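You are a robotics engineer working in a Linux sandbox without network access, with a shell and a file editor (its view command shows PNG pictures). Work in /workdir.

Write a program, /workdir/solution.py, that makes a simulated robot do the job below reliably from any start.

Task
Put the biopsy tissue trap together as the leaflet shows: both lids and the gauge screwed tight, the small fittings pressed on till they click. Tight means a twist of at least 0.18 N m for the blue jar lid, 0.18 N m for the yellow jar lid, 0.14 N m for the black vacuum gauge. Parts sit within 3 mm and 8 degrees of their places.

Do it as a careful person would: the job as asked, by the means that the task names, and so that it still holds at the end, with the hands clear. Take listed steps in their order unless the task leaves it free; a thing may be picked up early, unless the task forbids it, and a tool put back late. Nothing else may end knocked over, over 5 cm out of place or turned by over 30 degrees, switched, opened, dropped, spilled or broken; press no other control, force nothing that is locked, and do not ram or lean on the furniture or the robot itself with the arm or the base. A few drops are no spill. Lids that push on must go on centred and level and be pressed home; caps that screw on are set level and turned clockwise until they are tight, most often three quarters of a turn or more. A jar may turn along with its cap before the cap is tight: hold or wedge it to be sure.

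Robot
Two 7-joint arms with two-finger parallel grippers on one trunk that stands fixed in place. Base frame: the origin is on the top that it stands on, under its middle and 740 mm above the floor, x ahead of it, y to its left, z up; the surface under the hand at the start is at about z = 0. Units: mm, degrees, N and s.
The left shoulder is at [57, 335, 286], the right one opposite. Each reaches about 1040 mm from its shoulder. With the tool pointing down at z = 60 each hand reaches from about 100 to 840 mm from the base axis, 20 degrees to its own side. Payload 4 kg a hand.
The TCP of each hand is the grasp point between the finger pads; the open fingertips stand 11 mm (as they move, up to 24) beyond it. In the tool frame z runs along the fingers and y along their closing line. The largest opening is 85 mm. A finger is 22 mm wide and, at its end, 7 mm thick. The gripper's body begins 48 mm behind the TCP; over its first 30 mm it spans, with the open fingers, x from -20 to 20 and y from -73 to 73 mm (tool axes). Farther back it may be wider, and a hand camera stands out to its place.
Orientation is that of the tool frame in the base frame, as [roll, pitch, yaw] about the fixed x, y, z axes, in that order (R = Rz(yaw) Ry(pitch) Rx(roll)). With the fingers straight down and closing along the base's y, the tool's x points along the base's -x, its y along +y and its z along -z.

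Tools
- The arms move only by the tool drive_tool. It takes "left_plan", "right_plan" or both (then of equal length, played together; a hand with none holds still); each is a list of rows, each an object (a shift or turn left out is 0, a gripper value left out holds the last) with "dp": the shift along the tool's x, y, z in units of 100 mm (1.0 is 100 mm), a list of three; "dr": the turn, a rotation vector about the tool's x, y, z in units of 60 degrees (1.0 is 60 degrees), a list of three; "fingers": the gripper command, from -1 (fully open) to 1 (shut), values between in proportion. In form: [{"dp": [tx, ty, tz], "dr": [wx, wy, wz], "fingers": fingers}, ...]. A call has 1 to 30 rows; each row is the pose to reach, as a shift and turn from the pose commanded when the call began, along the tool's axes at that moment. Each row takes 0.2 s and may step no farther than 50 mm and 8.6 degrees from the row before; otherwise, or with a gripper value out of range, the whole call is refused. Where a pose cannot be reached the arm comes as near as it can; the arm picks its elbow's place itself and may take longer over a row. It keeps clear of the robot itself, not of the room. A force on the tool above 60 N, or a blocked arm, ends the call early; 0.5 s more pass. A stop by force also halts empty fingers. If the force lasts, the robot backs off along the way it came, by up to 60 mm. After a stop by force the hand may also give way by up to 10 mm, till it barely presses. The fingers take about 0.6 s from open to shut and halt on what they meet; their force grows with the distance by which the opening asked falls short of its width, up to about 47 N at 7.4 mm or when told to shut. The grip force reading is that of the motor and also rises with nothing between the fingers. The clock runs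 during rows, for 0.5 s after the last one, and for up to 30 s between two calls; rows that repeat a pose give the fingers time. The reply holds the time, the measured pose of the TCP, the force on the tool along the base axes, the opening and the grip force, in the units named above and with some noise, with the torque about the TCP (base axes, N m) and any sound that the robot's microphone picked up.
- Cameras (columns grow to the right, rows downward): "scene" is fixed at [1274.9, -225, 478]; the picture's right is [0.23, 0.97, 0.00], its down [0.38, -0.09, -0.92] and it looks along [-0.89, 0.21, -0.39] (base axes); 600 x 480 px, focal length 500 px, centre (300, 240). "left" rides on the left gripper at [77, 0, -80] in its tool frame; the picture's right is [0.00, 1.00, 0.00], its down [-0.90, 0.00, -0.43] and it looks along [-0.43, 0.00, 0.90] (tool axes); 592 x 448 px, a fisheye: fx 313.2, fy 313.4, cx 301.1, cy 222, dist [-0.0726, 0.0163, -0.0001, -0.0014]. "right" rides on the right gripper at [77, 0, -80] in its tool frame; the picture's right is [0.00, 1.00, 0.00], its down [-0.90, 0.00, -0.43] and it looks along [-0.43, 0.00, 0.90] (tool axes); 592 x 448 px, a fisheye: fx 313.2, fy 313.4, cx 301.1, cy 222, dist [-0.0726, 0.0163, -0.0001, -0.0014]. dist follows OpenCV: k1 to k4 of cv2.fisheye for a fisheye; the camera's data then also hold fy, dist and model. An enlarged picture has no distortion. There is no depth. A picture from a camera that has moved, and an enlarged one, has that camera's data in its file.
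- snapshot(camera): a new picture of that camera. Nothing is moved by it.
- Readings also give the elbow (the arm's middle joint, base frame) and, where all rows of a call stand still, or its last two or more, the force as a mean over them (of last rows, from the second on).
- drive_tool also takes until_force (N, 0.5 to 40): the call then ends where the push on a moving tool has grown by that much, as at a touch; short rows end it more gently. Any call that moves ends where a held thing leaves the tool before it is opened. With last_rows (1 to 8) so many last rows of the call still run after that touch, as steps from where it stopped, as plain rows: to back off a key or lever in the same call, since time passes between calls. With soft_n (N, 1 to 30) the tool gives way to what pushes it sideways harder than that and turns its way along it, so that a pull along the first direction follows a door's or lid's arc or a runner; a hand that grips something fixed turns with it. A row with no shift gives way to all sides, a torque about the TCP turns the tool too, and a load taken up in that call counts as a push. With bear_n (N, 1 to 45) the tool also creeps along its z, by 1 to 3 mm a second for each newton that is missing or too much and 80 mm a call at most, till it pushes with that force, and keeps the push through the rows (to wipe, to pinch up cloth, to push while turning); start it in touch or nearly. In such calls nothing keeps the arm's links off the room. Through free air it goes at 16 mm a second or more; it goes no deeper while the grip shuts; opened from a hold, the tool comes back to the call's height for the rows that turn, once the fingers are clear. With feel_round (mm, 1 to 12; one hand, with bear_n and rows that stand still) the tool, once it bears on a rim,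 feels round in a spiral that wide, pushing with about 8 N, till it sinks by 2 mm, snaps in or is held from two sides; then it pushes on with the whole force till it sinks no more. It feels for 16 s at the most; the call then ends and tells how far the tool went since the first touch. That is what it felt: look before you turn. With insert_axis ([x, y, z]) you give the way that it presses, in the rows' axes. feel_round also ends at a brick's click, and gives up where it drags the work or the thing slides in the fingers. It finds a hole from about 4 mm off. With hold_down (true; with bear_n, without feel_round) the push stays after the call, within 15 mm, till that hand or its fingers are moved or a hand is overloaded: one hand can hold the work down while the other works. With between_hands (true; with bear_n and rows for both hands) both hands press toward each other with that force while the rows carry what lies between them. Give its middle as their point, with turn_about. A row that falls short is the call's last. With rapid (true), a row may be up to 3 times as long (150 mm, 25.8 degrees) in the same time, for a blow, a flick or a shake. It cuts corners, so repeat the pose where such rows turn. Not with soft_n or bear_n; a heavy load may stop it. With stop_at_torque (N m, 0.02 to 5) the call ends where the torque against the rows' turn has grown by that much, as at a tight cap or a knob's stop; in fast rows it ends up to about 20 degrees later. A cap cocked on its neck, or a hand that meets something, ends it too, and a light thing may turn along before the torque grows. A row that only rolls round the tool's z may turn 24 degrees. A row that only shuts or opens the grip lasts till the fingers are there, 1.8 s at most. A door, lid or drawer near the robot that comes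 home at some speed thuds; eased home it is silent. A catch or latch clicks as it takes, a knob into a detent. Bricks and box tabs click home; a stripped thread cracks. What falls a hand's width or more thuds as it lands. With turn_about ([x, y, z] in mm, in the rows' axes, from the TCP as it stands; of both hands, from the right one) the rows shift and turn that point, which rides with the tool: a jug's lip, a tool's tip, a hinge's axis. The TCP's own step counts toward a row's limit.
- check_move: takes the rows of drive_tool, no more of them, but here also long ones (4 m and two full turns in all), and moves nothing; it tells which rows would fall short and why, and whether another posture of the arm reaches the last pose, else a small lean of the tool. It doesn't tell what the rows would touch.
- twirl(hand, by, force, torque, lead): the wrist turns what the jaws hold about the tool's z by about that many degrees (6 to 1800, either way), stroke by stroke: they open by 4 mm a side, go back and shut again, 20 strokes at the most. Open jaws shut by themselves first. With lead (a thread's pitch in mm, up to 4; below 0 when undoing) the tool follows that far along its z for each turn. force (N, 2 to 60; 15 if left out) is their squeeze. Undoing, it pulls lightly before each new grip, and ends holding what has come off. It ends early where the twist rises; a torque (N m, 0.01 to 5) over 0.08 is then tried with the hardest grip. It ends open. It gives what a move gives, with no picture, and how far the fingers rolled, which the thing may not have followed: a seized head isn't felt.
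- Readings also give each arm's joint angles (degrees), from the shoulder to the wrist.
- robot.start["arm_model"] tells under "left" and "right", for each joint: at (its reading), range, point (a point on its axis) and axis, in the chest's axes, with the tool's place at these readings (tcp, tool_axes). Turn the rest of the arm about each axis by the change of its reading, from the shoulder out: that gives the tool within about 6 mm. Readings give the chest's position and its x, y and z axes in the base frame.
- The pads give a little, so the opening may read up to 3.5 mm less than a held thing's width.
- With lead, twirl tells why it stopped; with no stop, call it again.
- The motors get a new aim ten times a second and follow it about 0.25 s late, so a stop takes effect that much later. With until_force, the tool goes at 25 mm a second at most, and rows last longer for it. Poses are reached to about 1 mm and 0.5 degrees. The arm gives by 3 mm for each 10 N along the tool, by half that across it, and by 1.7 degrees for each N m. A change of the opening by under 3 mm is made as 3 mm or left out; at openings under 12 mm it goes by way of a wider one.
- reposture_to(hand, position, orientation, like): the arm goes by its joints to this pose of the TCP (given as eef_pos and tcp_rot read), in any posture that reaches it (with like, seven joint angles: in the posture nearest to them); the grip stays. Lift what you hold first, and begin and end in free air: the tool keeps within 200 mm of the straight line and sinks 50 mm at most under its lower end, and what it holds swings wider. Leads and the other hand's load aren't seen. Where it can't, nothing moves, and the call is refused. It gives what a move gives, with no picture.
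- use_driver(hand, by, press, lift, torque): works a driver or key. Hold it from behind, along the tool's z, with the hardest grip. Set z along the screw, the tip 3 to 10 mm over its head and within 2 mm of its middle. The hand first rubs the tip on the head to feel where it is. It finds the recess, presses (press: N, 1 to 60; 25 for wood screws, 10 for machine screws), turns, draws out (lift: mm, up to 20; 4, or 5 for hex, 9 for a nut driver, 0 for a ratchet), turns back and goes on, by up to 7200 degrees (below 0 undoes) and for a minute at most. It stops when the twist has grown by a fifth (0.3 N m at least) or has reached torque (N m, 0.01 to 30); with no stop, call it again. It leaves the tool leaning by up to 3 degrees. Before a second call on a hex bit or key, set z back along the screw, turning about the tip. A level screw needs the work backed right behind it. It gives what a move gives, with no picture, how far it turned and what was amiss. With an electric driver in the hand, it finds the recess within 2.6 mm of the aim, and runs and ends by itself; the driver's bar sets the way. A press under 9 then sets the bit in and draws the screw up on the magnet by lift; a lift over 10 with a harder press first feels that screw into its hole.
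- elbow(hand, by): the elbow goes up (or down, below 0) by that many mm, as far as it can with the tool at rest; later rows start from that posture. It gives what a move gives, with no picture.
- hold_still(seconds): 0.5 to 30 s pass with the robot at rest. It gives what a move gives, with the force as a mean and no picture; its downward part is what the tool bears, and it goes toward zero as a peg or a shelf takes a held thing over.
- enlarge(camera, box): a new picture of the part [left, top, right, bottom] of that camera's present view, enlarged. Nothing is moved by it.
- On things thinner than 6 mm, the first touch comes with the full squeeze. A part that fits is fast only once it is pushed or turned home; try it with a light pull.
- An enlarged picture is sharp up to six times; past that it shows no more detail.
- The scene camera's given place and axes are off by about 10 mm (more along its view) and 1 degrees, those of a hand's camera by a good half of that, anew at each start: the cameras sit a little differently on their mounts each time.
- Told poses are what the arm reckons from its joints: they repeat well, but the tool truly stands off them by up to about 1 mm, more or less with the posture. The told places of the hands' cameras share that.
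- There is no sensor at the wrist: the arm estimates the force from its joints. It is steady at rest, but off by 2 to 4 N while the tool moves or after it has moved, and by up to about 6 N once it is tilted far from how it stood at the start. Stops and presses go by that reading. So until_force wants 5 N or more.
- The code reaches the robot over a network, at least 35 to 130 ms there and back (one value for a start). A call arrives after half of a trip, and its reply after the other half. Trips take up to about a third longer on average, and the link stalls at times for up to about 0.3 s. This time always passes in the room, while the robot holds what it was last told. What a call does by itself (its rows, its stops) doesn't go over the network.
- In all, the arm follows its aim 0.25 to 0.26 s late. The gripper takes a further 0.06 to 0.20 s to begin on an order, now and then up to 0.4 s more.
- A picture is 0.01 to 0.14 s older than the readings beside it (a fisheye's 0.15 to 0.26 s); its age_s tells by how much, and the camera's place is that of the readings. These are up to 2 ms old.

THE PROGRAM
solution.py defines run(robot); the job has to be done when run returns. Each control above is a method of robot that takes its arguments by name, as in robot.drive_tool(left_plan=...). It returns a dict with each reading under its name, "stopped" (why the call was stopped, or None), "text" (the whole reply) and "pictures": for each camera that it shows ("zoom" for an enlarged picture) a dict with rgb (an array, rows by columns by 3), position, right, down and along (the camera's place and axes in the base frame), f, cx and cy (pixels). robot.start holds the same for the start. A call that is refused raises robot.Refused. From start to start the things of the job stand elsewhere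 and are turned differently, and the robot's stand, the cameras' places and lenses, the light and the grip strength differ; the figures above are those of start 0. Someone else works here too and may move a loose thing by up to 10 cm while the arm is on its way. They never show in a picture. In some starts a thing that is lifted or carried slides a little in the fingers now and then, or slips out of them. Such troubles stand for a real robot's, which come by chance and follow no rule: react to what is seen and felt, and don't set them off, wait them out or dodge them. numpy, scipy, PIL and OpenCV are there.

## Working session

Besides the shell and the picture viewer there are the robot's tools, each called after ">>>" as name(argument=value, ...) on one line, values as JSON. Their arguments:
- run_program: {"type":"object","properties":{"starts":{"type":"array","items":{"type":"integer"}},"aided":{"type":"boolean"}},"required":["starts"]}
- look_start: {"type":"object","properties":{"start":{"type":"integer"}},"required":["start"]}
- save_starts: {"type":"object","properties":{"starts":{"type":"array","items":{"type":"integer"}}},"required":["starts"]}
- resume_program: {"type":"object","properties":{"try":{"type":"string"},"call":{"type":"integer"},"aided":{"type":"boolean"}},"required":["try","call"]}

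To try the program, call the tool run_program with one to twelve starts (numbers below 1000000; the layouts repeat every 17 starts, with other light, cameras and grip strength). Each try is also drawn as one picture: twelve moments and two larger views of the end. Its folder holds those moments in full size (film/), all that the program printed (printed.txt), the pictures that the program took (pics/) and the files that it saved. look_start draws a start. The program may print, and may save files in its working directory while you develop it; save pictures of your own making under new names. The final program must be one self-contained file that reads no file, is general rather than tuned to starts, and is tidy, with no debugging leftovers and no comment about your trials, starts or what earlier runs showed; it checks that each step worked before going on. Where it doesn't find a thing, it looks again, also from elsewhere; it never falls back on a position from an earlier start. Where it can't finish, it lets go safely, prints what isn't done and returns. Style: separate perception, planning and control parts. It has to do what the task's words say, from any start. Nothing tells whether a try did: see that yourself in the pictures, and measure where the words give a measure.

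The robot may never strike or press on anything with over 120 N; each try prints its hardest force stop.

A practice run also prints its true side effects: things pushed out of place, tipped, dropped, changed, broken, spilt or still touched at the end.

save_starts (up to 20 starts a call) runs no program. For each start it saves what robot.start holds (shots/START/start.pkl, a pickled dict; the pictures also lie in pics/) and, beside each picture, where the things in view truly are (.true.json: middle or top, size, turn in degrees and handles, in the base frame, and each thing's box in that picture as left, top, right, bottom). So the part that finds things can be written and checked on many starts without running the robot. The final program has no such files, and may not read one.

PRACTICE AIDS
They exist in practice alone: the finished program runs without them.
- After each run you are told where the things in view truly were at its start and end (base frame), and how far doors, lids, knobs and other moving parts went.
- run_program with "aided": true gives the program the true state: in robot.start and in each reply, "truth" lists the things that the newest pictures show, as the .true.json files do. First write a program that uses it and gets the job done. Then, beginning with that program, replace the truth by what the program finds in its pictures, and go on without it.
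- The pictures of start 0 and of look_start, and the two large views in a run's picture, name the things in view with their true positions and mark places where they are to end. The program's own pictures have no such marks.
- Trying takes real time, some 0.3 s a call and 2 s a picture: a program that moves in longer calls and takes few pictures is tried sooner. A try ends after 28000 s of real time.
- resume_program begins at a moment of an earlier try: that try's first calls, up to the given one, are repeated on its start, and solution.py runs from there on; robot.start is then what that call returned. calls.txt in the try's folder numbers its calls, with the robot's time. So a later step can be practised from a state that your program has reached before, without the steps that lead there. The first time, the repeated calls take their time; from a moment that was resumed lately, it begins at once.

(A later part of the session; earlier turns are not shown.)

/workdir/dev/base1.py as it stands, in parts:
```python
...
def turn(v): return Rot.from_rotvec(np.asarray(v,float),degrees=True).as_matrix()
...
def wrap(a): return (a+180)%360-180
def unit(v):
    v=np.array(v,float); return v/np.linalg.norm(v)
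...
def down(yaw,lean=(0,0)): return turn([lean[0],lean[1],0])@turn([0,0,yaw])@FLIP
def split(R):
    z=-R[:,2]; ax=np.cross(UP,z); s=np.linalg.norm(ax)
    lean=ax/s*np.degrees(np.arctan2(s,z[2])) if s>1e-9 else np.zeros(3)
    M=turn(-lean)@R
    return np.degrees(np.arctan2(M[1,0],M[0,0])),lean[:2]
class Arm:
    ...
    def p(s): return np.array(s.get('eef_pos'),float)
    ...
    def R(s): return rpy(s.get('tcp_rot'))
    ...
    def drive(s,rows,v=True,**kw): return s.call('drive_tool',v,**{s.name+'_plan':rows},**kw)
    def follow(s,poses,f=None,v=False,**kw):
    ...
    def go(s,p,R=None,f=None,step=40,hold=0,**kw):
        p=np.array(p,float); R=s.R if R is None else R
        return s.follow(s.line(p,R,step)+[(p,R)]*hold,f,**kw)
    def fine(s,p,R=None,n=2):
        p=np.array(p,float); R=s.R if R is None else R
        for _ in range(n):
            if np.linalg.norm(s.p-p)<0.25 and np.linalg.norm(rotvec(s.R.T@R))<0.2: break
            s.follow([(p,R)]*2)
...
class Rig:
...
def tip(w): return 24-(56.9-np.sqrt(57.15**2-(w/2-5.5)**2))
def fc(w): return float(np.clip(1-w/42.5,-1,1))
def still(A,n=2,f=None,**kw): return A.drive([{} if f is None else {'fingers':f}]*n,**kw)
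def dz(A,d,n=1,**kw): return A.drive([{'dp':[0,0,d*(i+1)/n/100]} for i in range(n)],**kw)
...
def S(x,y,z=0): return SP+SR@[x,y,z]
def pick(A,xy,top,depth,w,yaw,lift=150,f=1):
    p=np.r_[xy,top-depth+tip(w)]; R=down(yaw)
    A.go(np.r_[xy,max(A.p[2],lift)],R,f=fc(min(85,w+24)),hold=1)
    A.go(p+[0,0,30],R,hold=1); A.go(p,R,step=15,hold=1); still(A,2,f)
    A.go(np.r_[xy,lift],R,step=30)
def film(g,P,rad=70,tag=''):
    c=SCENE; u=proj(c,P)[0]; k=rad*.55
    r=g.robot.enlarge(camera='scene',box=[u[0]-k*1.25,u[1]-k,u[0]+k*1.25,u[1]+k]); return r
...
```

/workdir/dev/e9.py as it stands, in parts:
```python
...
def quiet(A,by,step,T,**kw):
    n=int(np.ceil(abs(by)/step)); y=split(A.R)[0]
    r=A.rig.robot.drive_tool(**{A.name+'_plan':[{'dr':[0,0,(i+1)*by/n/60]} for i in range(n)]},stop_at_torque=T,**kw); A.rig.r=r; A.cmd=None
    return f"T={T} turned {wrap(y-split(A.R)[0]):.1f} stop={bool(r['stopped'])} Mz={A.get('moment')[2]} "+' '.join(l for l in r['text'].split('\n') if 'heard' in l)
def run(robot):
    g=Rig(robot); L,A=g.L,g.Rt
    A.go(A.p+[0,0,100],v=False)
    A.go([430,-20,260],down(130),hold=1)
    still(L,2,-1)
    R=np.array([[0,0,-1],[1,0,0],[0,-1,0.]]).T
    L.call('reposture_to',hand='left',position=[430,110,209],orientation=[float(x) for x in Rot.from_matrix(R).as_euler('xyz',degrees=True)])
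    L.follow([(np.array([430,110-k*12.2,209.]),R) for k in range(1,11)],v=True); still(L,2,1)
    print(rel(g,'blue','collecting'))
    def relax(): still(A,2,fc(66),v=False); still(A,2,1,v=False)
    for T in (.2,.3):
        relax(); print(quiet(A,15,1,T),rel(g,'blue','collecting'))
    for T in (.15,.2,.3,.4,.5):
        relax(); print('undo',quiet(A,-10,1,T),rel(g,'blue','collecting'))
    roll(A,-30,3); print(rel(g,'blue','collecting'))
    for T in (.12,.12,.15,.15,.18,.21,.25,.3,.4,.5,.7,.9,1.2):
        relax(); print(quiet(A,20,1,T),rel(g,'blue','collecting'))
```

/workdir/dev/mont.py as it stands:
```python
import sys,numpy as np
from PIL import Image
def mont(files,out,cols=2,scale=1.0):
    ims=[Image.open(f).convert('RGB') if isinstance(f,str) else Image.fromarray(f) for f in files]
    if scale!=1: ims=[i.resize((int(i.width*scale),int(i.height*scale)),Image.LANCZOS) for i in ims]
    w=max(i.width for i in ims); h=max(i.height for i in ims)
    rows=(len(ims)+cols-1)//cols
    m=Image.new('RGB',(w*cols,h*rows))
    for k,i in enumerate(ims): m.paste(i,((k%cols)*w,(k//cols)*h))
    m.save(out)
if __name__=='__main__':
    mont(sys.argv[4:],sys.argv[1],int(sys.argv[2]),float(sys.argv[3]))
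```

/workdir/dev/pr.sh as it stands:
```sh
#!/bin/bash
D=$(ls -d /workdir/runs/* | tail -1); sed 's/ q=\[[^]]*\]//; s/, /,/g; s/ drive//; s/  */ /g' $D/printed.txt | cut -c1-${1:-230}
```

>>> resume_program(try="runs/015_start0", call=200, aided=true)

```text
start 0: the program ran to its end; ended at 501 s after 105 calls; force stops 0; side effects: none; picture: runs/017_start0/film.png
truly, at the start (base frame, mm): trap stand middle [411.0, 15.0, 16.0], turned 124.0 degrees; collecting jar middle [578.0, -256.0, 39.0], turned 135.0 degrees; overflow jar middle [508.0, -185.0, 32.0], turned 135.0 degrees; green tissue basket middle [641.0, -194.0, 42.0], turned 135.0 degrees; white float cage middle [610.0, -71.0, 35.0], turned 42.0 degrees; orange float middle [231.0, 81.0, 18.0], turned 135.0 degrees; grey link pipe middle [275.0, 244.0, 24.0], turned -164.0 degrees; blue jar lid middle [706.0, -129.0, 20.0], turned 135.0 degrees; yellow jar lid middle [540.0, 121.0, 16.0], turned -150.0 degrees; purple check valve middle [220.0, 293.0, 13.0], turned -176.0 degrees; white air filter middle [171.0, 131.0, 22.0], turned 45.0 degrees; silver hose barb middle [318.0, 191.0, 20.0], turned 135.0 degrees; black vacuum gauge middle [269.0, 141.0, 17.0], turned 135.0 degrees; red regulator knob middle [221.0, 170.0, 13.0], turned 42.0 degrees; brass silencer middle [135.0, 78.0, 9.0], turned 25.0 degrees; trap leaflet middle [257.0, -212.0, 133.0], turned 139.0 degrees
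truly, at the end (base frame, mm): trap stand middle [411.0, 15.0, 16.0], turned 124.0 degrees; collecting jar middle [487.0, -90.0, 26.0], turned -44.0 degrees; overflow jar middle [362.0, 33.0, 34.0], turned 108.0 degrees; green tissue basket middle [482.0, -95.0, 25.0], turned -43.0 degrees; white float cage middle [362.0, 33.0, 41.0], turned 30.0 degrees; grey link pipe middle [275.0, 244.0, 24.0], turned -164.0 degrees; blue jar lid middle [456.0, -119.0, 28.0], turned -49.0 degrees; yellow jar lid middle [540.0, 121.0, 16.0], turned -150.0 degrees; purple check valve middle [220.0, 293.0, 13.0], turned -176.0 degrees; white air filter middle [171.0, 131.0, 22.0], turned 45.0 degrees; silver hose barb middle [318.0, 191.0, 20.0], turned 135.0 degrees; black vacuum gauge middle [269.0, 141.0, 17.0], turned 135.0 degrees; red regulator knob middle [221.0, 170.0, 13.0], turned 42.0 degrees; brass silencer middle [135.0, 78.0, 9.0], turned 25.0 degrees; trap leaflet middle [257.0, -212.0, 133.0], turned 139.0 degrees; trap jar tray middle [608.0, -156.0, 6.0], turned 135.0 degrees
air T=0.02 turned 1.8 stop=True Mz=0.2 
air T=0.04 turned 3.8 stop=True Mz=0.28 
air T=0.06 turned 7.8 stop=False Mz=0.33 
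air T=0.08 turned 8.3 stop=False Mz=0.3 
air T=0.12 turned 7.9 stop=False Mz=0.28 
air T=0.04 turned 7.8 stop=False Mz=0.05 
air T=0.06 turned 2.6 stop=True Mz=0.38 
air T=0.08 turned 8.1 stop=False Mz=0.25 
<frozen runpy>:88: UserWarning: Gimbal lock detected. Setting third angle to zero since it is not possible to uniquely determine all angles.
336.9 l repos p=[430.6 110.3 208.9] y=90.1 F=[-1.3, -3.6, -4.1] Mz=-0.17 op=40.5 ff=0.1
340.1 l drive p=[432.5  -3.5 206.8] y=89.6 F=[2.4, 15.0, -2.9] Mz=-0.26 op=43.7 ff=16.7
341.3 l drive p=[432.8  -4.  207.1] y=89.5 F=[1.7, 16.0, -3.5] Mz=-0.31 op=43.2 ff=45.0
(-96.0, -172.0, 60.0)
343.6 r drive p=[430.3 -35.4 258.5] y=130.2 F=[-0.2, 0.1, 0.5] Mz=0.21 op=65.5 ff=0.1 right hand out of reach, approached as far as the arm can: row 1 (row 1: the arm can't take that pose from this posture; short by 0.0 mm and 4.0 degrees) heard: thud stopped in row 2 (left hand): the held thing left the tool
T=0.2 turned 15.0 stop=True Mz=0.42  (-5.0, -44.0, -2.0)
T=0.3 turned 15.1 stop=False Mz=0.27  (-5.0, -44.0, -2.0)
T=0.4 turned 14.8 stop=False Mz=0.3  (-5.0, -44.0, -2.0)
undo T=0.1 turned -9.6 stop=False Mz=0.29  (-5.0, -44.0, -2.0)
undo T=0.2 turned -9.9 stop=False Mz=0.23  (-5.0, -44.0, -2.0)
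undo T=0.3 turned -9.8 stop=False Mz=0.15  (-5.0, -44.0, -2.0)
undo T=0.4 turned -10.2 stop=False Mz=0.27  (-5.0, -44.0, -2.0)
undo T=0.5 turned -9.8 stop=False Mz=0.21  (-5.0, -44.0, -2.0)
398.7 r drive p=[429.9 -35.3 258.9] y=164.9 F=[1.4, 0.9, -0.8] Mz=0.17 op=0.0 ff=35.8
(-5.0, -44.0, -2.0)
T=0.04 turned 4.4 stop=True Mz=0.27  (-5.0, -44.0, -2.0)
T=0.06 turned 17.1 stop=True Mz=0.35  (-5.0, -44.0, -2.0)
T=0.08 turned 1.4 stop=True Mz=0.21  (-5.0, -44.0, -2.0)
T=0.1 turned 0.7 stop=True Mz=0.21  (-5.0, -44.0, -2.0)
T=0.12 turned 19.9 stop=False Mz=0.33  (-5.0, -44.0, -2.0)
T=0.15 turned 19.9 stop=False Mz=0.29  (-5.0, -44.0, -2.0)
T=0.18 turned 20.3 stop=False Mz=0.26  (-5.0, -44.0, -2.0)
T=0.21 turned 20.0 stop=False Mz=0.26  (-5.0, -44.0, -2.0)
T=0.25 turned 20.0 stop=False Mz=0.28  (-5.0, -44.0, -2.0)
T=0.3 turned 19.9 stop=False Mz=0.09  (-5.0, -44.0, -2.0)
T=0.4 turned 7.8 stop=True Mz=0.44  (-5.0, -44.0, -2.0)
T=0.5 turned 19.9 stop=False Mz=0.13  (-5.0, -44.0, -2.0)
T=0.7 turned 19.9 stop=False Mz=0.14  (-5.0, -44.0, -2.0)
T=0.9 turned 20.0 stop=False Mz=0.1  (-5.0, -44.0, -2.0)
```

```bash
cd /workdir && python3 - <<'EOF'
s=open('dev/e9.py').read()
s=s.replace("""    for T in (.02,.04,.06,.08,.12,.04,.06,.08): print('air',quiet(A,8,2,T))
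    A.go([430,-20,260],down(130),hold=1)
""","""    still(L,2,-1)
""")
s=s.replace("for T in (.2,.3,.4):","for T in (.2,.3):").replace("for T in (.1,.2,.3,.4,.5):","for T in (.15,.2,.3,.4,.5):").replace("(.04,.06,.08,.1,.12,.15,.18,.21,.25,.3,.4,.5,.7,.9)","(.12,.12,.15,.15,.18,.21,.25,.3,.4,.5,.7,.9,1.2)")
s=s.replace("'sound' in l or 'heard' in l","'heard' in l")
open('dev/e9.py','w').write(s)
EOF
cat dev/base1.py dev/e9.py > solution.py
```

```text
(no output)
```

>>> resume_program(try="runs/015_start0", call=200, aided=true)

```text
start 0: the program ran to its end; ended at 440 s after 89 calls; force stops 0; side effects: tt jar a is still touched; tt lid a is still touched; picture: runs/018_start0/film.png
truly, at the start (base frame, mm): trap stand middle [411.0, 15.0, 16.0], turned 124.0 degrees; collecting jar middle [578.0, -256.0, 39.0], turned 135.0 degrees; overflow jar middle [508.0, -185.0, 32.0], turned 135.0 degrees; green tissue basket middle [641.0, -194.0, 42.0], turned 135.0 degrees; white float cage middle [610.0, -71.0, 35.0], turned 42.0 degrees; orange float middle [231.0, 81.0, 18.0], turned 135.0 degrees; grey link pipe middle [275.0, 244.0, 24.0], turned -164.0 degrees; blue jar lid middle [706.0, -129.0, 20.0], turned 135.0 degrees; yellow jar lid middle [540.0, 121.0, 16.0], turned -150.0 degrees; purple check valve middle [220.0, 293.0, 13.0], turned -176.0 degrees; white air filter middle [171.0, 131.0, 22.0], turned 45.0 degrees; silver hose barb middle [318.0, 191.0, 20.0], turned 135.0 degrees; black vacuum gauge middle [269.0, 141.0, 17.0], turned 135.0 degrees; red regulator knob middle [221.0, 170.0, 13.0], turned 42.0 degrees; brass silencer middle [135.0, 78.0, 9.0], turned 25.0 degrees; trap leaflet middle [257.0, -212.0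, 133.0], turned 139.0 degrees
truly, at the end (base frame, mm): trap stand middle [411.0, 15.0, 16.0], turned 124.0 degrees; collecting jar middle [423.0, -21.0, 200.0], turned -179.0 degrees; overflow jar middle [362.0, 33.0, 34.0], turned 108.0 degrees; green tissue basket middle [423.0, -20.0, 206.0], turned -176.0 degrees; white float cage middle [362.0, 33.0, 41.0], turned 30.0 degrees; orange float middle [363.0, 32.0, 28.0], turned 124.0 degrees; grey link pipe middle [275.0, 244.0, 24.0], turned -164.0 degrees; blue jar lid middle [424.0, -20.0, 242.0], turned 85.0 degrees; yellow jar lid middle [540.0, 121.0, 16.0], turned -150.0 degrees; purple check valve middle [220.0, 293.0, 13.0], turned -176.0 degrees; white air filter middle [171.0, 131.0, 22.0], turned 45.0 degrees; silver hose barb middle [318.0, 191.0, 20.0], turned 135.0 degrees; black vacuum gauge middle [269.0, 141.0, 17.0], turned 135.0 degrees; red regulator knob middle [221.0, 170.0, 13.0], turned 42.0 degrees; brass silencer middle [135.0, 78.0, 9.0], turned 25.0 degrees; trap leaflet middle [257.0, -212.0, 133.0], turned 139.0 degrees
321.5 l drive p=[349.6 330.  250.2] y=0.1 F=[-0.6, -2.5, -0.2] Mz=-0.11 op=85.1 ff=0.2
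<frozen runpy>:88: UserWarning: Gimbal lock detected. Setting third angle to zero since it is not possible to uniquely determine all angles.
325.4 l repos p=[430.3 110.5 209.4] y=89.8 F=[-0.1, -3.4, -3.9] Mz=-0.43 op=85.1 ff=0.0
328.0 l drive p=[429.8 -12.7 208.6] y=90.1 F=[-1.0, -3.5, -3.4] Mz=-0.05 op=85.1 ff=0.1
330.0 l drive p=[430.  -12.7 208.5] y=90.1 F=[-1.0, -3.6, -3.1] Mz=-0.03 op=49.2 ff=46.4
(-96.0, -171.0, 62.0)
T=0.2 turned 0.4 stop=True Mz=0.19  (-96.0, -172.0, 62.0)
T=0.3 turned 0.7 stop=True Mz=0.21  (-96.0, -172.0, 62.0)
undo T=0.15 turned -0.4 stop=True Mz=0.16  (-96.0, -172.0, 62.0)
undo T=0.2 turned -0.5 stop=True Mz=0.35  (-95.0, -172.0, 62.0)
undo T=0.3 turned -1.2 stop=True Mz=0.26  (-95.0, -171.0, 62.0)
undo T=0.4 turned -9.5 stop=False Mz=-0.07  (-86.0, -170.0, 62.0)
undo T=0.5 turned -10.0 stop=False Mz=0.07  (-75.0, -171.0, 62.0)
365.7 r drive p=[430.1 -20.  259.6] y=-179.6 F=[0.5, 0.5, 2.8] Mz=0.22 op=55.9 ff=46.8
(-45.0, -171.0, 63.0)
T=0.12 turned 1.3 stop=True Mz=0.24  (-47.0, -171.0, 62.0)
T=0.12 turned 12.6 stop=True Mz=0.19  (-59.0, -171.0, 63.0)
T=0.15 turned 9.3 stop=True Mz=0.39  (-69.0, -171.0, 62.0)
T=0.15 turned 8.9 stop=True Mz=0.16  (-78.0, -171.0, 62.0)
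T=0.18 turned 1.8 stop=True Mz=0.27  (-80.0, -171.0, 62.0)
T=0.21 turned 2.0 stop=True Mz=0.34  (-81.0, -172.0, 62.0)
T=0.25 turned 1.1 stop=True Mz=0.29  (-82.0, -172.0, 63.0)
T=0.3 turned 14.3 stop=True Mz=0.36  (-95.0, -173.0, 62.0)
T=0.4 turned 1.6 stop=True Mz=0.31  (-96.0, -174.0, 62.0)
T=0.5 turned 1.2 stop=True Mz=0.4  (-96.0, -175.0, 62.0)
T=0.7 turned 1.6 stop=True Mz=0.36  (-95.0, -177.0, 62.0)
T=0.9 turned 2.4 stop=True Mz=0.31  (-96.0, -178.0, 62.0)
T=1.2 turned 19.2 stop=False Mz=0.73  (-96.0, -179.0, 62.0)
```

```bash
cd /workdir && cat > dev/util.py <<'EOF'
def rel(g,a,b):
    r=g.robot.snapshot(camera='scene'); d={t['name']:t for t in r['truth']}
    A=[t for n,t in d.items() if a in n]; B=[t for n,t in d.items() if b in n]
    if not A or not B: return 'unseen'
    A,B=A[0],B[0]
    return (wrap(A['yaw']-B['yaw']),B['yaw'],A['centre'],A['foot_top_z'],A['tilt'],B['centre'])
def roll(A,by,step,**kw):
    n=int(np.ceil(abs(by)/step)); return A.drive([{'dr':[0,0,(i+1)*by/n/60]} for i in range(n)],**kw)
EOF
cat > dev/e8.py <<'EOF'
def run(robot):
    g=Rig(robot); L,A=g.L,g.Rt
    A.go(A.p+[0,0,70],v=False)
    A.go([480,40,170],down(40))
    pick(A,[540.5,120.5],22,17,46,60,lift=150)
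    tg=S(42,30)[:2]
    A.go(np.r_[tg,150],down(50+135),hold=1)
    A.go(np.r_[tg,96],hold=1); A.fine(np.r_[tg,96])
    dz(A,14,7,until_force=8); print(rel(g,'yellow','overflow'))
    def regrip(back,z,N):
        still(A,4,bear_n=2,v=False); still(A,2,fc(60),v=False)
        if back: roll(A,-back,20,v=False)
        A.go(np.r_[tg,z],hold=1); still(A,2,1,v=False); still(A,5,bear_n=N)
    still(A,5,bear_n=22)
    roll(A,270,15,bear_n=22); print(rel(g,'yellow','overflow'))
    regrip(270,83,25)
    roll(A,180,15,bear_n=25); print(rel(g,'yellow','overflow'))
    for k in range(3): roll(A,30,6,bear_n=25); print(rel(g,'yellow','overflow'))
    regrip(270,81,30)
    for k in range(3): roll(A,30,6,bear_n=30); print(rel(g,'yellow','overflow'))
    regrip(0,81,42)
    for k in range(2): roll(A,30,10,bear_n=42); print(rel(g,'yellow','overflow'))
    regrip(0,81,30)
    A.drive([{'dp':[0,k*.01,0]} for k in (1,2,3)],bear_n=30)
    for k in range(2): roll(A,20,5,bear_n=30); print(rel(g,'yellow','overflow'),rel(g,'yellow','stand')[1::4])
    still(A,4,bear_n=2,v=False); still(A,2,fc(60),v=False)
    A.go(np.r_[tg,190]); A.go([400,-100,330])
EOF
cat dev/base1.py dev/util.py dev/e8.py > solution.py
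```

```text
(no output)
```

>>> resume_program(try="runs/015_start0", call=201, aided=true)

```text
start 0: the program ran to its end; ended at 413 s after 67 calls; force stops 0; side effects: none; picture: runs/019_start0/film.png
truly, at the start (base frame, mm): trap stand middle [411.0, 15.0, 16.0], turned 124.0 degrees; collecting jar middle [578.0, -256.0, 39.0], turned 135.0 degrees; overflow jar middle [508.0, -185.0, 32.0], turned 135.0 degrees; green tissue basket middle [641.0, -194.0, 42.0], turned 135.0 degrees; white float cage middle [610.0, -71.0, 35.0], turned 42.0 degrees; orange float middle [231.0, 81.0, 18.0], turned 135.0 degrees; grey link pipe middle [275.0, 244.0, 24.0], turned -164.0 degrees; blue jar lid middle [706.0, -129.0, 20.0], turned 135.0 degrees; yellow jar lid middle [540.0, 121.0, 16.0], turned -150.0 degrees; purple check valve middle [220.0, 293.0, 13.0], turned -176.0 degrees; white air filter middle [171.0, 131.0, 22.0], turned 45.0 degrees; silver hose barb middle [318.0, 191.0, 20.0], turned 135.0 degrees; black vacuum gauge middle [269.0, 141.0, 17.0], turned 135.0 degrees; red regulator knob middle [221.0, 170.0, 13.0], turned 42.0 degrees; brass silencer middle [135.0, 78.0, 9.0], turned 25.0 degrees; trap leaflet middle [257.0, -212.0, 133.0], turned 139.0 degrees
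truly, at the end (base frame, mm): trap stand middle [411.0, 15.0, 16.0], turned 124.0 degrees; collecting jar middle [410.0, -37.0, 41.0], turned 109.0 degrees; overflow jar middle [363.0, 32.0, 34.0], turned -65.0 degrees; green tissue basket middle [410.0, -37.0, 48.0], turned 112.0 degrees; white float cage middle [363.0, 32.0, 41.0], turned -145.0 degrees; grey link pipe middle [275.0, 244.0, 24.0], turned -164.0 degrees; blue jar lid middle [410.0, -37.0, 84.0], turned 13.0 degrees; yellow jar lid middle [363.0, 32.0, 70.0], turned -19.0 degrees; purple check valve middle [220.0, 293.0, 13.0], turned -176.0 degrees; white air filter middle [171.0, 131.0, 22.0], turned 45.0 degrees; silver hose barb middle [318.0, 191.0, 20.0], turned 135.0 degrees; black vacuum gauge middle [269.0, 141.0, 17.0], turned 135.0 degrees; red regulator knob middle [221.0, 170.0, 13.0], turned 42.0 degrees; brass silencer middle [135.0, 78.0, 9.0], turned 25.0 degrees; trap fittings tray middle [255.0, 198.0, 6.0], turned 135.0 degrees; trap leaflet middle [257.0, -212.0, 133.0], turned 139.0 degrees
  33.5  86.2] y=-175.1 F=[-2.4, -2.2, 22.1] Mz=0.25 op=46.5 ff=46.7
345.2 r drive p=[363.5  33.6  82.8] y=-84.9 F=[-2.5, -2.5, 22.6] Mz=0.17 op=46.5 ff=46.8
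(-40.0, 105.0, [363.0, 34.0, 72.0], [57.0, 88.0], 0, [363.0, 34.0, 34.0])
357.2 r drive p=[363.4  33.   81.7] y=-175.2 F=[-3.2, -2.8, 26.1] Mz=0.1 op=46.5 ff=46.2
362.5 r drive p=[363.8  33.6  79.3] y=5.2 F=[-2.5, -1.9, 23.8] Mz=0.28 op=46.5 ff=46.6
(143.0, 102.0, [364.0, 34.0, 70.0], [55.0, 86.0], 1, [363.0, 34.0, 34.0])
364.3 r drive p=[363.7  33.7  78.8] y=-24.9 F=[-2.7, -1.0, 24.7] Mz=0.09 op=46.5 ff=47.2
(114.0, 101.0, [363.0, 34.0, 70.0], [54.0, 86.0], 0, [363.0, 34.0, 34.0])
366.0 r drive p=[363.4  34.   78.5] y=-55.0 F=[-0.8, -1.7, 22.1] Mz=0.19 op=46.5 ff=46.6
(85.0, 100.0, [363.0, 34.0, 70.0], [54.0, 85.0], 0, [363.0, 34.0, 34.0])
367.8 r drive p=[363.6  34.5  78.1] y=-84.7 F=[-3.6, -4.0, 24.8] Mz=0.35 op=46.5 ff=47.2
(62.0, 93.0, [363.0, 34.0, 69.0], [54.0, 85.0], 0, [363.0, 34.0, 34.0])
379.5 r drive p=[363.8  33.2  79.1] y=-175.1 F=[-2.3, -5.4, 28.9] Mz=0.4 op=46.5 ff=46.8
381.2 r drive p=[363.7  33.8  73.7] y=155.2 F=[-0.1, -1.6, 26.1] Mz=0.4 op=46.0 ff=46.4
(60.0, 70.0, [363.0, 34.0, 69.0], [54.0, 85.0], 0, [363.0, 34.0, 34.0])
382.9 r drive p=[363.4  33.3  68.4] y=125.4 F=[-2.7, -4.0, 28.9] Mz=0.26 op=45.3 ff=41.4
(58.0, 52.0, [363.0, 34.0, 69.0], [54.0, 85.0], 0, [363.0, 34.0, 34.0])
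384.7 r drive p=[362.9  33.4  68.3] y=95.6 F=[-2.5, -4.2, 29.5] Mz=0.43 op=45.3 ff=41.5
(56.0, 25.0, [363.0, 34.0, 69.0], [54.0, 85.0], 0, [363.0, 34.0, 34.0])
392.0 r drive p=[363.5  33.9  79.7] y=95.2 F=[-5.0, -7.3, 41.8] Mz=0.03 op=45.5 ff=46.3
393.4 r drive p=[363.3  34.8  76.4] y=65.5 F=[-3.6, -4.6, 38.1] Mz=0.55 op=45.3 ff=46.4
(51.0, 1.0, [363.0, 35.0, 69.0], [53.0, 85.0], 1, [363.0, 34.0, 34.0])
395.1 r drive p=[364.2  34.7  74.5] y=35.3 F=[-3.2, -5.6, 37.5] Mz=0.31 op=45.3 ff=46.4
(47.0, -25.0, [364.0, 35.0, 69.0], [53.0, 85.0], 1, [363.0, 34.0, 34.0])
402.4 r drive p=[363.7  33.5  80.6] y=35.0 F=[-2.9, -4.8, 30.6] Mz=0.16 op=45.5 ff=46.7
403.6 r drive p=[364.2  33.6  80.6] y=35.1 F=[-3.5, -1.4, 29.6] Mz=0.13 op=45.5 ff=46.9
405.1 r drive p=[363.9  33.8  80.6] y=15.4 F=[-3.9, -1.3, 30.9] Mz=0.39 op=45.5 ff=46.5
(46.0, -45.0, [363.0, 34.0, 69.0], [54.0, 85.0], 0, [363.0, 34.0, 34.0]) (124.0, [411.0, 15.0, 16.0])
406.8 r drive p=[364.3  33.1  80.5] y=-4.6 F=[-3.6, 0.2, 28.9] Mz=0.31 op=45.5 ff=46.4
(47.0, -65.0, [364.0, 33.0, 69.0], [53.0, 85.0], 1, [363.0, 34.0, 34.0]) (124.0, [411.0, 15.0, 16.0])
```

```bash
cd /workdir && tail -1 runs/019_start0/calls.txt; cat > dev/e10.py <<'EOF'
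def run(robot):
    g=Rig(robot); L,A=g.L,g.Rt
    A.go([400,60,260],down(40))
    pick(A,[269.5,141.1],30,14,38,45,lift=150)
    tg=S(-30,-46)[:2]
    A.go(np.r_[tg+[0,60],150],down(90)); A.go(np.r_[tg,150],down(90),hold=1)
    A.go(np.r_[tg,72],hold=1); A.fine(np.r_[tg,72])
    dz(A,18,9,until_force=8); print(rel(g,'gauge','stand'))
    def regrip(back,N):
        still(A,3,bear_n=2,v=False); z=A.p[2]; still(A,2,fc(48),v=False)
        if back: roll(A,-back,20,v=False)
        A.go(np.r_[tg,z],hold=1); still(A,2,1,v=False); still(A,3,bear_n=N,v=False)
    still(A,4,bear_n=10); print(rel(g,'gauge','stand'))
    for k in range(9):
        y=split(A.R)[0]
        r=roll(A,95,8,bear_n=10,stop_at_torque=.35); print(rel(g,'gauge','stand'))
        if r['stopped']: break
        regrip(95,10)
    still(A,3,bear_n=2,v=False); still(A,2,fc(52),v=False)
    A.go(np.r_[tg,190]); A.go([420,-150,330])
    for name,xy,top,depth,st,yaw in (('barb',[319.2,191],4+13,11,-78,-56),('knob',[221.1,169.4],22,13,30,34)):
        w=18 if name=='barb' else 26
        L.go(np.r_[xy,200],down(-20))
        pick(L,xy,top,depth,w,-20,lift=160)
        tg=S(st,-46)[:2]; z=31+(top-4-depth)+tip(w)
        L.go(np.r_[tg,160],down(yaw),hold=1); L.go(np.r_[tg,z+6],hold=1); L.fine(np.r_[tg,z+6])
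        dz(L,18,9,until_force=8); print(rel(g,name,'stand'))
        for N in (5,10,15,20,25,30,38):
            still(L,3,bear_n=N)
        print(rel(g,name,'stand'))
        still(L,3,bear_n=2); still(L,2,fc(w+10),v=False); L.go(np.r_[tg,190])
EOF
cat dev/base1.py dev/util.py dev/e10.py > solution.py
```

```text
268 413.3 s drive_tool
```

>>> resume_program(try="runs/019_start0", call=268, aided=true)

```text
start 0: the program ran to its end; ended at 617 s after 136 calls; force stops 0; side effects: none; picture: runs/020_start0/film.png
truly, at the start (base frame, mm): trap stand middle [411.0, 15.0, 16.0], turned 124.0 degrees; collecting jar middle [578.0, -256.0, 39.0], turned 135.0 degrees; overflow jar middle [508.0, -185.0, 32.0], turned 135.0 degrees; green tissue basket middle [641.0, -194.0, 42.0], turned 135.0 degrees; white float cage middle [610.0, -71.0, 35.0], turned 42.0 degrees; orange float middle [231.0, 81.0, 18.0], turned 135.0 degrees; grey link pipe middle [275.0, 244.0, 24.0], turned -164.0 degrees; blue jar lid middle [706.0, -129.0, 20.0], turned 135.0 degrees; yellow jar lid middle [540.0, 121.0, 16.0], turned -150.0 degrees; purple check valve middle [220.0, 293.0, 13.0], turned -176.0 degrees; white air filter middle [171.0, 131.0, 22.0], turned 45.0 degrees; silver hose barb middle [318.0, 191.0, 20.0], turned 135.0 degrees; black vacuum gauge middle [269.0, 141.0, 17.0], turned 135.0 degrees; red regulator knob middle [221.0, 170.0, 13.0], turned 42.0 degrees; brass silencer middle [135.0, 78.0, 9.0], turned 25.0 degrees; trap leaflet middle [257.0, -212.0, 133.0], turned 139.0 degrees
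truly, at the end (base frame, mm): trap stand middle [412.0, 15.0, 16.0], turned 124.0 degrees; collecting jar middle [410.0, -37.0, 41.0], turned 109.0 degrees; overflow jar middle [364.0, 32.0, 34.0], turned -63.0 degrees; green tissue basket middle [410.0, -37.0, 48.0], turned 112.0 degrees; white float cage middle [363.0, 33.0, 41.0], turned -143.0 degrees; grey link pipe middle [275.0, 244.0, 24.0], turned -164.0 degrees; blue jar lid middle [410.0, -37.0, 84.0], turned 13.0 degrees; yellow jar lid middle [364.0, 32.0, 70.0], turned -24.0 degrees; purple check valve middle [220.0, 293.0, 13.0], turned -176.0 degrees; white air filter middle [171.0, 131.0, 22.0], turned 45.0 degrees; silver hose barb middle [493.0, -25.0, 39.0], turned 101.0 degrees; black vacuum gauge middle [467.0, 15.0, 36.0], turned 46.0 degrees; red regulator knob middle [433.0, 65.0, 31.0], turned 97.0 degrees; brass silencer middle [135.0, 78.0, 9.0], turned 25.0 degrees; trap fittings tray middle [255.0, 198.0, 6.0], turned 135.0 degrees; trap leaflet middle [257.0, -212.0, 133.0], turned 139.0 degrees
=-4.4 F=[-0.2, -1.9, 9.3] Mz=0.19 op=37.3 ff=46.6
(18.0, 124.0, [466.0, 15.0, 36.0], [23.0, 49.0], 0, [412.0, 15.0, 16.0])
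538.1 r drive p=[466.5  15.2  59.9] y=-4.8 F=[0.5, -1.6, 10.0] Mz=0.21 op=37.5 ff=46.2
(-78.0, 124.0, [467.0, 15.0, 36.0], [23.0, 49.0], 0, [412.0, 15.0, 16.0])
561.4 l drive p=[319.5 191.3  29.6] y=-20.0 F=[-0.6, -0.6, -0.5] Mz=0.01 op=17.7 ff=46.2
570.2 l drive p=[493.4 -25.6  48.9] y=-56.2 F=[-1.8, 0.1, 6.1] Mz=0.0 op=17.7 ff=46.9
(-25.0, 124.0, [493.0, -25.0, 39.0], [23.0, 55.0], 1, [412.0, 15.0, 16.0])
571.6 l drive p=[493.2 -25.5  49. ] y=-56.2 F=[-0.7, -1.0, 5.5] Mz=-0.02 op=17.7 ff=46.8
572.9 l drive p=[493.5 -25.6  48.9] y=-56.2 F=[-1.6, -0.3, 10.4] Mz=-0.01 op=17.7 ff=46.9
574.1 l drive p=[493.8 -25.8  48.8] y=-56.2 F=[-3.4, 1.3, 15.6] Mz=0.0 op=17.7 ff=46.6
575.3 l drive p=[493.9 -25.9  48.7] y=-56.2 F=[-4.1, 2.3, 19.0] Mz=-0.02 op=17.7 ff=47.3
576.6 l drive p=[494.  -26.1  47.1] y=-56.2 F=[-4.9, 3.6, 23.0] Mz=-0.04 op=17.7 ff=46.3
577.9 l drive p=[494.2 -26.2  46.6] y=-56.2 F=[-5.3, 5.2, 29.3] Mz=-0.09 op=17.7 ff=46.6
579.1 l drive p=[494.2 -26.2  46.6] y=-56.2 F=[-7.8, 7.6, 38.0] Mz=-0.02 op=17.7 ff=46.8
(-24.0, 124.0, [494.0, -25.0, 39.0], [23.0, 55.0], 1, [412.0, 15.0, 16.0])
580.4 l drive p=[493.5 -25.8  46.8] y=-56.2 F=[1.2, -1.8, 2.1] Mz=-0.09 op=17.7 ff=46.3
593.6 l drive p=[220.9 169.1  32.8] y=-19.8 F=[-0.7, -1.1, -0.6] Mz=-0.08 op=25.5 ff=46.2
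604.2 l drive p=[433.7  64.6  52.2] y=33.9 F=[0.8, 1.1, -1.1] Mz=-0.03 op=25.5 ff=46.5 stopped in row 9 (left hand): touch
(-29.0, 124.0, [433.0, 65.0, 32.0], [23.0, 41.0], 0, [412.0, 15.0, 16.0])
605.6 l drive p=[433.7  64.4  52.1] y=33.9 F=[1.0, 1.6, 5.9] Mz=-0.03 op=25.5 ff=46.2
606.8 l drive p=[433.8  64.3  52. ] y=33.9 F=[0.2, 2.7, 10.1] Mz=-0.04 op=25.5 ff=46.6
608.0 l drive p=[434.   64.8  50.9] y=33.9 F=[0.1, 4.2, 13.6] Mz=-0.04 op=25.5 ff=46.3 heard: snap
609.2 l drive p=[433.9  64.8  50.9] y=33.9 F=[-1.5, 4.8, 19.7] Mz=-0.04 op=25.5 ff=47.1
610.6 l drive p=[433.9  64.8  50.8] y=33.9 F=[-2.7, 6.3, 25.8] Mz=-0.03 op=25.5 ff=46.6
611.8 l drive p=[433.8  64.9  49.6] y=33.8 F=[-3.1, 6.7, 27.8] Mz=-0.02 op=25.5 ff=46.4
613.0 l drive p=[433.8  64.8  46.1] y=33.7 F=[-6.9, 8.3, 37.7] Mz=0.11 op=25.5 ff=46.7
(-27.0, 124.0, [434.0, 65.0, 31.0], [22.0, 40.0], 0, [412.0, 15.0, 16.0])
614.4 l drive p=[433.4  64.8  46.2] y=33.9 F=[1.0, -0.9, 2.3] Mz=-0.06 op=25.5 ff=46.6 heard: pop
615.6 l drive p=[432.9  65.   45.3] y=33.9 F=[-0.1, -0.7, 0.2] Mz=-0.11 op=36.1 ff=0.1 heard: snap
```

```bash
cd /workdir && dev/pr.sh | head -40
```

```text
423.3 r p=[269.4 141. 38.7] y=44.8 F=[0.2,2.0,0.7] Mz=0.19 op=38.0 ff=46.5
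435.2 r p=[466.5 15.1 59.9] y=90.3 F=[0.0,1.4,1.8] Mz=0.21 op=38.0 ff=46.7 stopped in row 9 (right hand): touch
(57.0,124.0,[466.0,15.0,38.0],[25.0,51.0],0,[411.0,15.0,16.0])
436.8 r p=[466.5 15.1 59.9] y=90.3 F=[-2.2,-0.6,10.9] Mz=0.21 op=38.0 ff=46.4
(57.0,124.0,[466.0,15.0,38.0],[25.0,51.0],0,[411.0,15.0,16.0])
440.4 r p=[466.5 15.1 59.7] y=-4.5 F=[-1.5,-0.8,8.8] Mz=0.15 op=38.0 ff=46.2
(-38.0,124.0,[466.0,15.0,38.0],[25.0,51.0],0,[411.0,15.0,16.0])
452.4 r p=[467.1 15.2 60.2] y=-4.4 F=[-0.2,-1.4,8.9] Mz=0.18 op=37.5 ff=47.0
(-133.0,124.0,[466.0,15.0,38.0],[25.0,51.0],0,[411.0,15.0,16.0])
464.0 r p=[466.4 15. 60.1] y=-4.5 F=[-0.2,-1.8,11.3] Mz=0.27 op=37.3 ff=46.7
(132.0,124.0,[466.0,15.0,37.0],[24.0,50.0],0,[411.0,15.0,16.0])
476.9 r p=[466.5 15. 59.5] y=-4.5 F=[1.5,-1.6,8.7] Mz=0.35 op=37.5 ff=46.6
(37.0,124.0,[466.0,15.0,37.0],[24.0,50.0],0,[411.0,15.0,16.0])
488.9 r p=[466. 15. 58.8] y=-4.6 F=[-0.5,-2.6,9.3] Mz=0.35 op=38.0 ff=46.4
(-58.0,124.0,[466.0,15.0,37.0],[24.0,50.0],0,[411.0,15.0,16.0])
501.2 r p=[466.1 15.1 58.4] y=-4.7 F=[-4.7,-1.3,8.8] Mz=0.22 op=38.0 ff=46.8
(-153.0,124.0,[466.0,15.0,37.0],[24.0,50.0],0,[411.0,15.0,16.0])
513.0 r p=[466.1 15.2 58.6] y=-4.5 F=[-0.1,-2.1,9.2] Mz=0.13 op=37.5 ff=47.0
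(112.0,124.0,[466.0,15.0,36.0],[23.0,49.0],0,[412.0,15.0,16.0])
526.4 r p=[466.6 15. 59.5] y=-4.4 F=[-0.2,-1.9,9.3] Mz=0.19 op=37.3 ff=46.6
(18.0,124.0,[466.0,15.0,36.0],[23.0,49.0],0,[412.0,15.0,16.0])
538.1 r p=[466.5 15.2 59.9] y=-4.8 F=[0.5,-1.6,10.0] Mz=0.21 op=37.5 ff=46.2
(-78.0,124.0,[467.0,15.0,36.0],[23.0,49.0],0,[412.0,15.0,16.0])
561.4 l p=[319.5 191.3 29.6] y=-20.0 F=[-0.6,-0.6,-0.5] Mz=0.01 op=17.7 ff=46.2
570.2 l p=[493.4 -25.6 48.9] y=-56.2 F=[-1.8,0.1,6.1] Mz=0.0 op=17.7 ff=46.9
(-25.0,124.0,[493.0,-25.0,39.0],[23.0,55.0],1,[412.0,15.0,16.0])
571.6 l p=[493.2 -25.5 49. ] y=-56.2 F=[-0.7,-1.0,5.5] Mz=-0.02 op=17.7 ff=46.8
572.9 l p=[493.5 -25.6 48.9] y=-56.2 F=[-1.6,-0.3,10.4] Mz=-0.01 op=17.7 ff=46.9
574.1 l p=[493.8 -25.8 48.8] y=-56.2 F=[-3.4,1.3,15.6] Mz=0.0 op=17.7 ff=46.6
575.3 l p=[493.9 -25.9 48.7] y=-56.2 F=[-4.1,2.3,19.0] Mz=-0.02 op=17.7 ff=47.3
576.6 l p=[494. -26.1 47.1] y=-56.2 F=[-4.9,3.6,23.0] Mz=-0.04 op=17.7 ff=46.3
577.9 l p=[494.2 -26.2 46.6] y=-56.2 F=[-5.3,5.2,29.3] Mz=-0.09 op=17.7 ff=46.6
579.1 l p=[494.2 -26.2 46.6] y=-56.2 F=[-7.8,7.6,38.0] Mz=-0.02 op=17.7 ff=46.8
(-24.0,124.0,[494.0,-25.0,39.0],[23.0,55.0],1,[412.0,15.0,16.0])
580.4 l p=[493.5 -25.8 46.8] y=-56.2 F=[1.2,-1.8,2.1] Mz=-0.09 op=17.7 ff=46.3
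593.6 l p=[220.9 169.1 32.8] y=-19.8 F=[-0.7,-1.1,-0.6] Mz=-0.08 op=25.5 ff=46.2
604.2 l p=[433.7 64.6 52.2] y=33.9 F=[0.8,1.1,-1.1] Mz=-0.03 op=25.5 ff=46.5 stopped in row 9 (left hand): touch
(-29.0,124.0,[433.0,65.0,32.0],[23.0,41.0],0,[412.0,15.0,16.0])
605.6 l p=[433.7 64.4 52.1] y=33.9 F=[1.0,1.6,5.9] Mz=-0.03 op=25.5 ff=46.2
606.8 l p=[433.8 64.3 52. ] y=33.9 F=[0.2,2.7,10.1] Mz=-0.04 op=25.5 ff=46.6
```

```bash
cd /workdir && python3 dev/mont.py /tmp/a.png 2 1 start0/pics/000_left.png start0/pics/000_right.png && python3 - <<'EOF'
import json,glob
for s in range(17):
    try: fs=glob.glob(f'shots/{s}/pics/*.true.json')
    except: continue
    d={}
    for f in fs:
        for t in json.load(open(f))['things']: d[t['name']]=t
    print(s,' '.join(f"{n.split()[-1][:4]}({t['centre'][0]:.0f},{t['centre'][1]:.0f})" for n,t in d.items() if any(k in n for k in ('stand','tray','leaflet','silencer','valve','filter','pipe','barb','yellow'))), [ (n,t['size']) for n,t in d.items() if 'tray' in n] if s in (0,1,2,3) else '')
EOF
```

```text
0 stan(411,15) pipe(275,244) lid(540,121) valv(220,293) filt(171,131) barb(318,191) sile(135,78) leaf(257,-212) []
1 stan(421,12) pipe(283,259) lid(455,151) valv(171,62) filt(188,195) barb(318,191) sile(116,94) leaf(245,-195) []
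2 stan(436,35) pipe(793,120) lid(575,-73) valv(617,266) filt(560,340) barb(615,106) sile(589,235) leaf(287,241) []
3 stan(488,53) pipe(338,292) lid(629,-25) valv(315,364) filt(268,303) barb(318,191) sile(225,187) leaf(250,-187) []
4 stan(468,57) pipe(348,301) lid(640,-77) valv(296,322) filt(126,80) barb(318,195) sile(244,310) leaf(288,-236) tray(623,-138) 
5 stan(490,30) pipe(291,331) lid(646,-78) valv(169,182) filt(319,245) barb(357,202) sile(212,255) 
6 stan(476,70) pipe(365,305) lid(646,-57) valv(265,267) filt(150,189) barb(318,191) sile(247,195) leaf(297,-247) 
7 stan(441,40) pipe(287,368) lid(638,-56) valv(140,98) filt(115,172) barb(325,207) sile(224,208) leaf(236,-176) 
8 stan(441,47) pipe(279,299) lid(594,-50) valv(127,42) filt(102,139) barb(283,156) sile(147,124) tray(578,-178) 
9 stan(436,17) pipe(287,259) lid(622,-37) valv(224,211) filt(61,154) barb(318,191) sile(191,160) leaf(270,-195) 
10 stan(437,33) pipe(305,340) lid(634,-59) valv(181,241) filt(80,127) barb(318,191) sile(284,204) leaf(252,-182) 
11  
12 stan(450,49) pipe(226,173) lid(651,-37) valv(294,239) filt(156,202) barb(318,191) sile(325,352) leaf(222,-170) 
13 stan(430,60) pipe(337,243) lid(635,-58) valv(345,307) filt(152,184) barb(333,198) sile(275,291) leaf(246,-199) 
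14 stan(427,24) pipe(305,339) lid(512,146) valv(212,173) filt(173,224) barb(318,187) sile(289,261) leaf(268,-196) 
15 stan(454,49) pipe(296,351) lid(634,-19) valv(267,222) filt(73,132) barb(318,191) sile(366,250) leaf(294,-213) 
16 stan(479,50) pipe(328,272) lid(635,-58) valv(223,159) filt(197,233) barb(318,191) sile(130,76) leaf(260,-215) 
```

View /tmp/a.png

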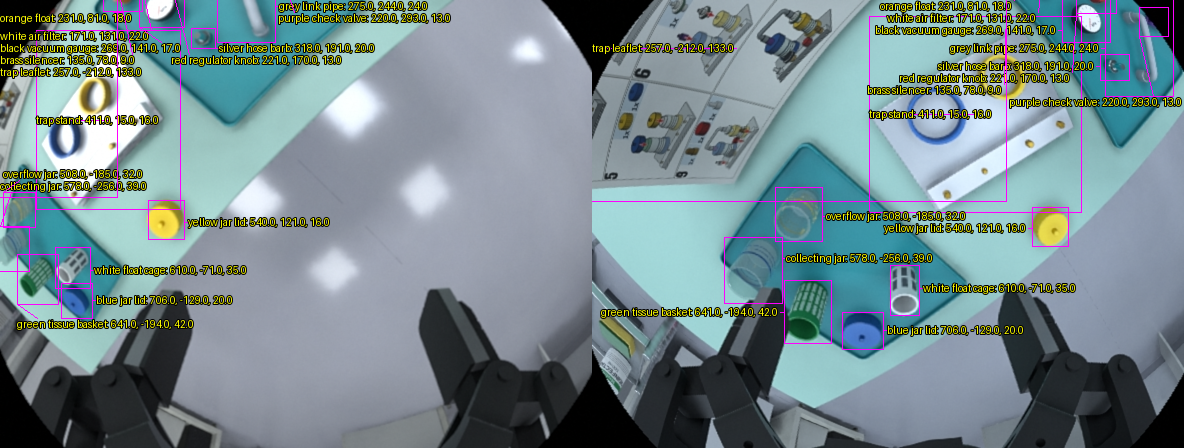

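```bash
cd /workdir && tail -1 runs/020_start0/calls.txt; cat >> dev/util.py <<'EOF'
def tr(g,a):
    r=g.robot.snapshot(camera='scene'); A=[t for t in r['truth'] if a in t['name']]
    print('   ',a,[(t['centre'],t['yaw'],t['tilt'],t['foot_top_z']) for t in A]); return A[0] if A else None
def pose(yaw,pitch=0): return down(yaw)@turn([0,pitch,0])
def press(A,xy,top,yaw,forces=(15,25,35,45),comp=.06):
    z=top+tip(0); A.go(np.r_[xy,z+40],down(yaw),v=False); A.go(np.r_[xy,z+12],f=1,hold=3); 
    dz(A,18,9,until_force=6); inw=A.R.T@unit(np.r_[A.S[:2]-xy,0]); last=0
    for N in forces:
        d=[float(x) for x in inw*comp*(N-last)/100]; last=N
        r=A.drive([{'dp':d}]*4,bear_n=N)
        if 'snap' in r['text']: break
    dz(A,-60,3,v=False)
EOF
cat > dev/e11.py <<'EOF'
def run(robot):
    g=Rig(robot); L,A=g.L,g.Rt
    press(L,S(-78,-46)[:2],55,-56); tr(g,'barb')
    L.go(L.p+[0,0,120],v=False); L.go([330,380,350],down(0),f=-1)
    tg=S(-30,-46)[:2]
    A.go(np.r_[tg,200],down(70),f=fc(48)); 
    for k in range(6):
        A.go(np.r_[tg,59],down(70),hold=1); still(A,2,1,v=False)
        r=roll(A,70,5,stop_at_torque=.4); print(rel(g,'gauge','stand'))
        still(A,2,fc(48),v=False)
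        if r['stopped']: print(r['text'][-300:]); break
    A.go(np.r_[tg,200])
    # valve
    u=turn([0,0,94])@[1,0,0]; G=np.array([220.1,293,13])+(12-16.5)*u
    A.go([300,200,200],down(94),f=fc(36))
    A.go(G+[0,0,70],hold=1); A.go(G+[0,0,tip(18)-6],hold=1,step=15); still(A,2,1)
    A.go(G+[0,0,190]); H=np.array([590,-150,13.]); a=108
    A.go([450,100,210],down(100)); A.go(H+[0,0,190],down(a)); A.go(H+[0,0,tip(18)-6+6],hold=1); dz(A,10,5,until_force=6); still(A,2,fc(36)); tr(g,'valve')
    A.go(H+[0,0,60])
    def at(P,pitch,s=1.5): R=pose(a,pitch); return (P-(tip(18)-s)*R[:,2],R)
    A.follow([at(H+[0,0,40],-33*k/5) for k in range(1,6)],v=True)
    A.follow([at(H+[0,0,40-10*k],-33) for k in (1,2,3,4,4)],v=True); still(A,2,1); tr(g,'valve'); film(g,H,140)
    A.follow([at(H+[0,0,10*k],-33) for k in (1,2,3)]+[at(H+[0,0,30],-33+90*k/13) for k in range(1,14)]+[at(H+[0,0,k],57) for k in (20,10,10)],v=True); print(A.q); tr(g,'valve')
    A.follow([at(H+[0,0,10-2*k],57) for k in range(1,7)],v=True,until_force=6); tr(g,'valve'); film(g,H,140)
    still(A,2,fc(36)); p=A.p; R=A.R; A.follow([(p-R[:,2]*10*k+[0,0,5*k],R) for k in range(1,6)],v=True); tr(g,'valve')
    r=robot.check_move(right_plan=[{'dp':[0,0,-1.]},{'dp':[0,0,-1.],'dr':[0,-.9,0]},{'dp':[0,0,-9.],'dr':[0,-.9,0]}]); print(list(r),r['text'])
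EOF
cat dev/base1.py dev/util.py dev/e11.py > solution.py
```

```text
404 617.2 s drive_tool
```

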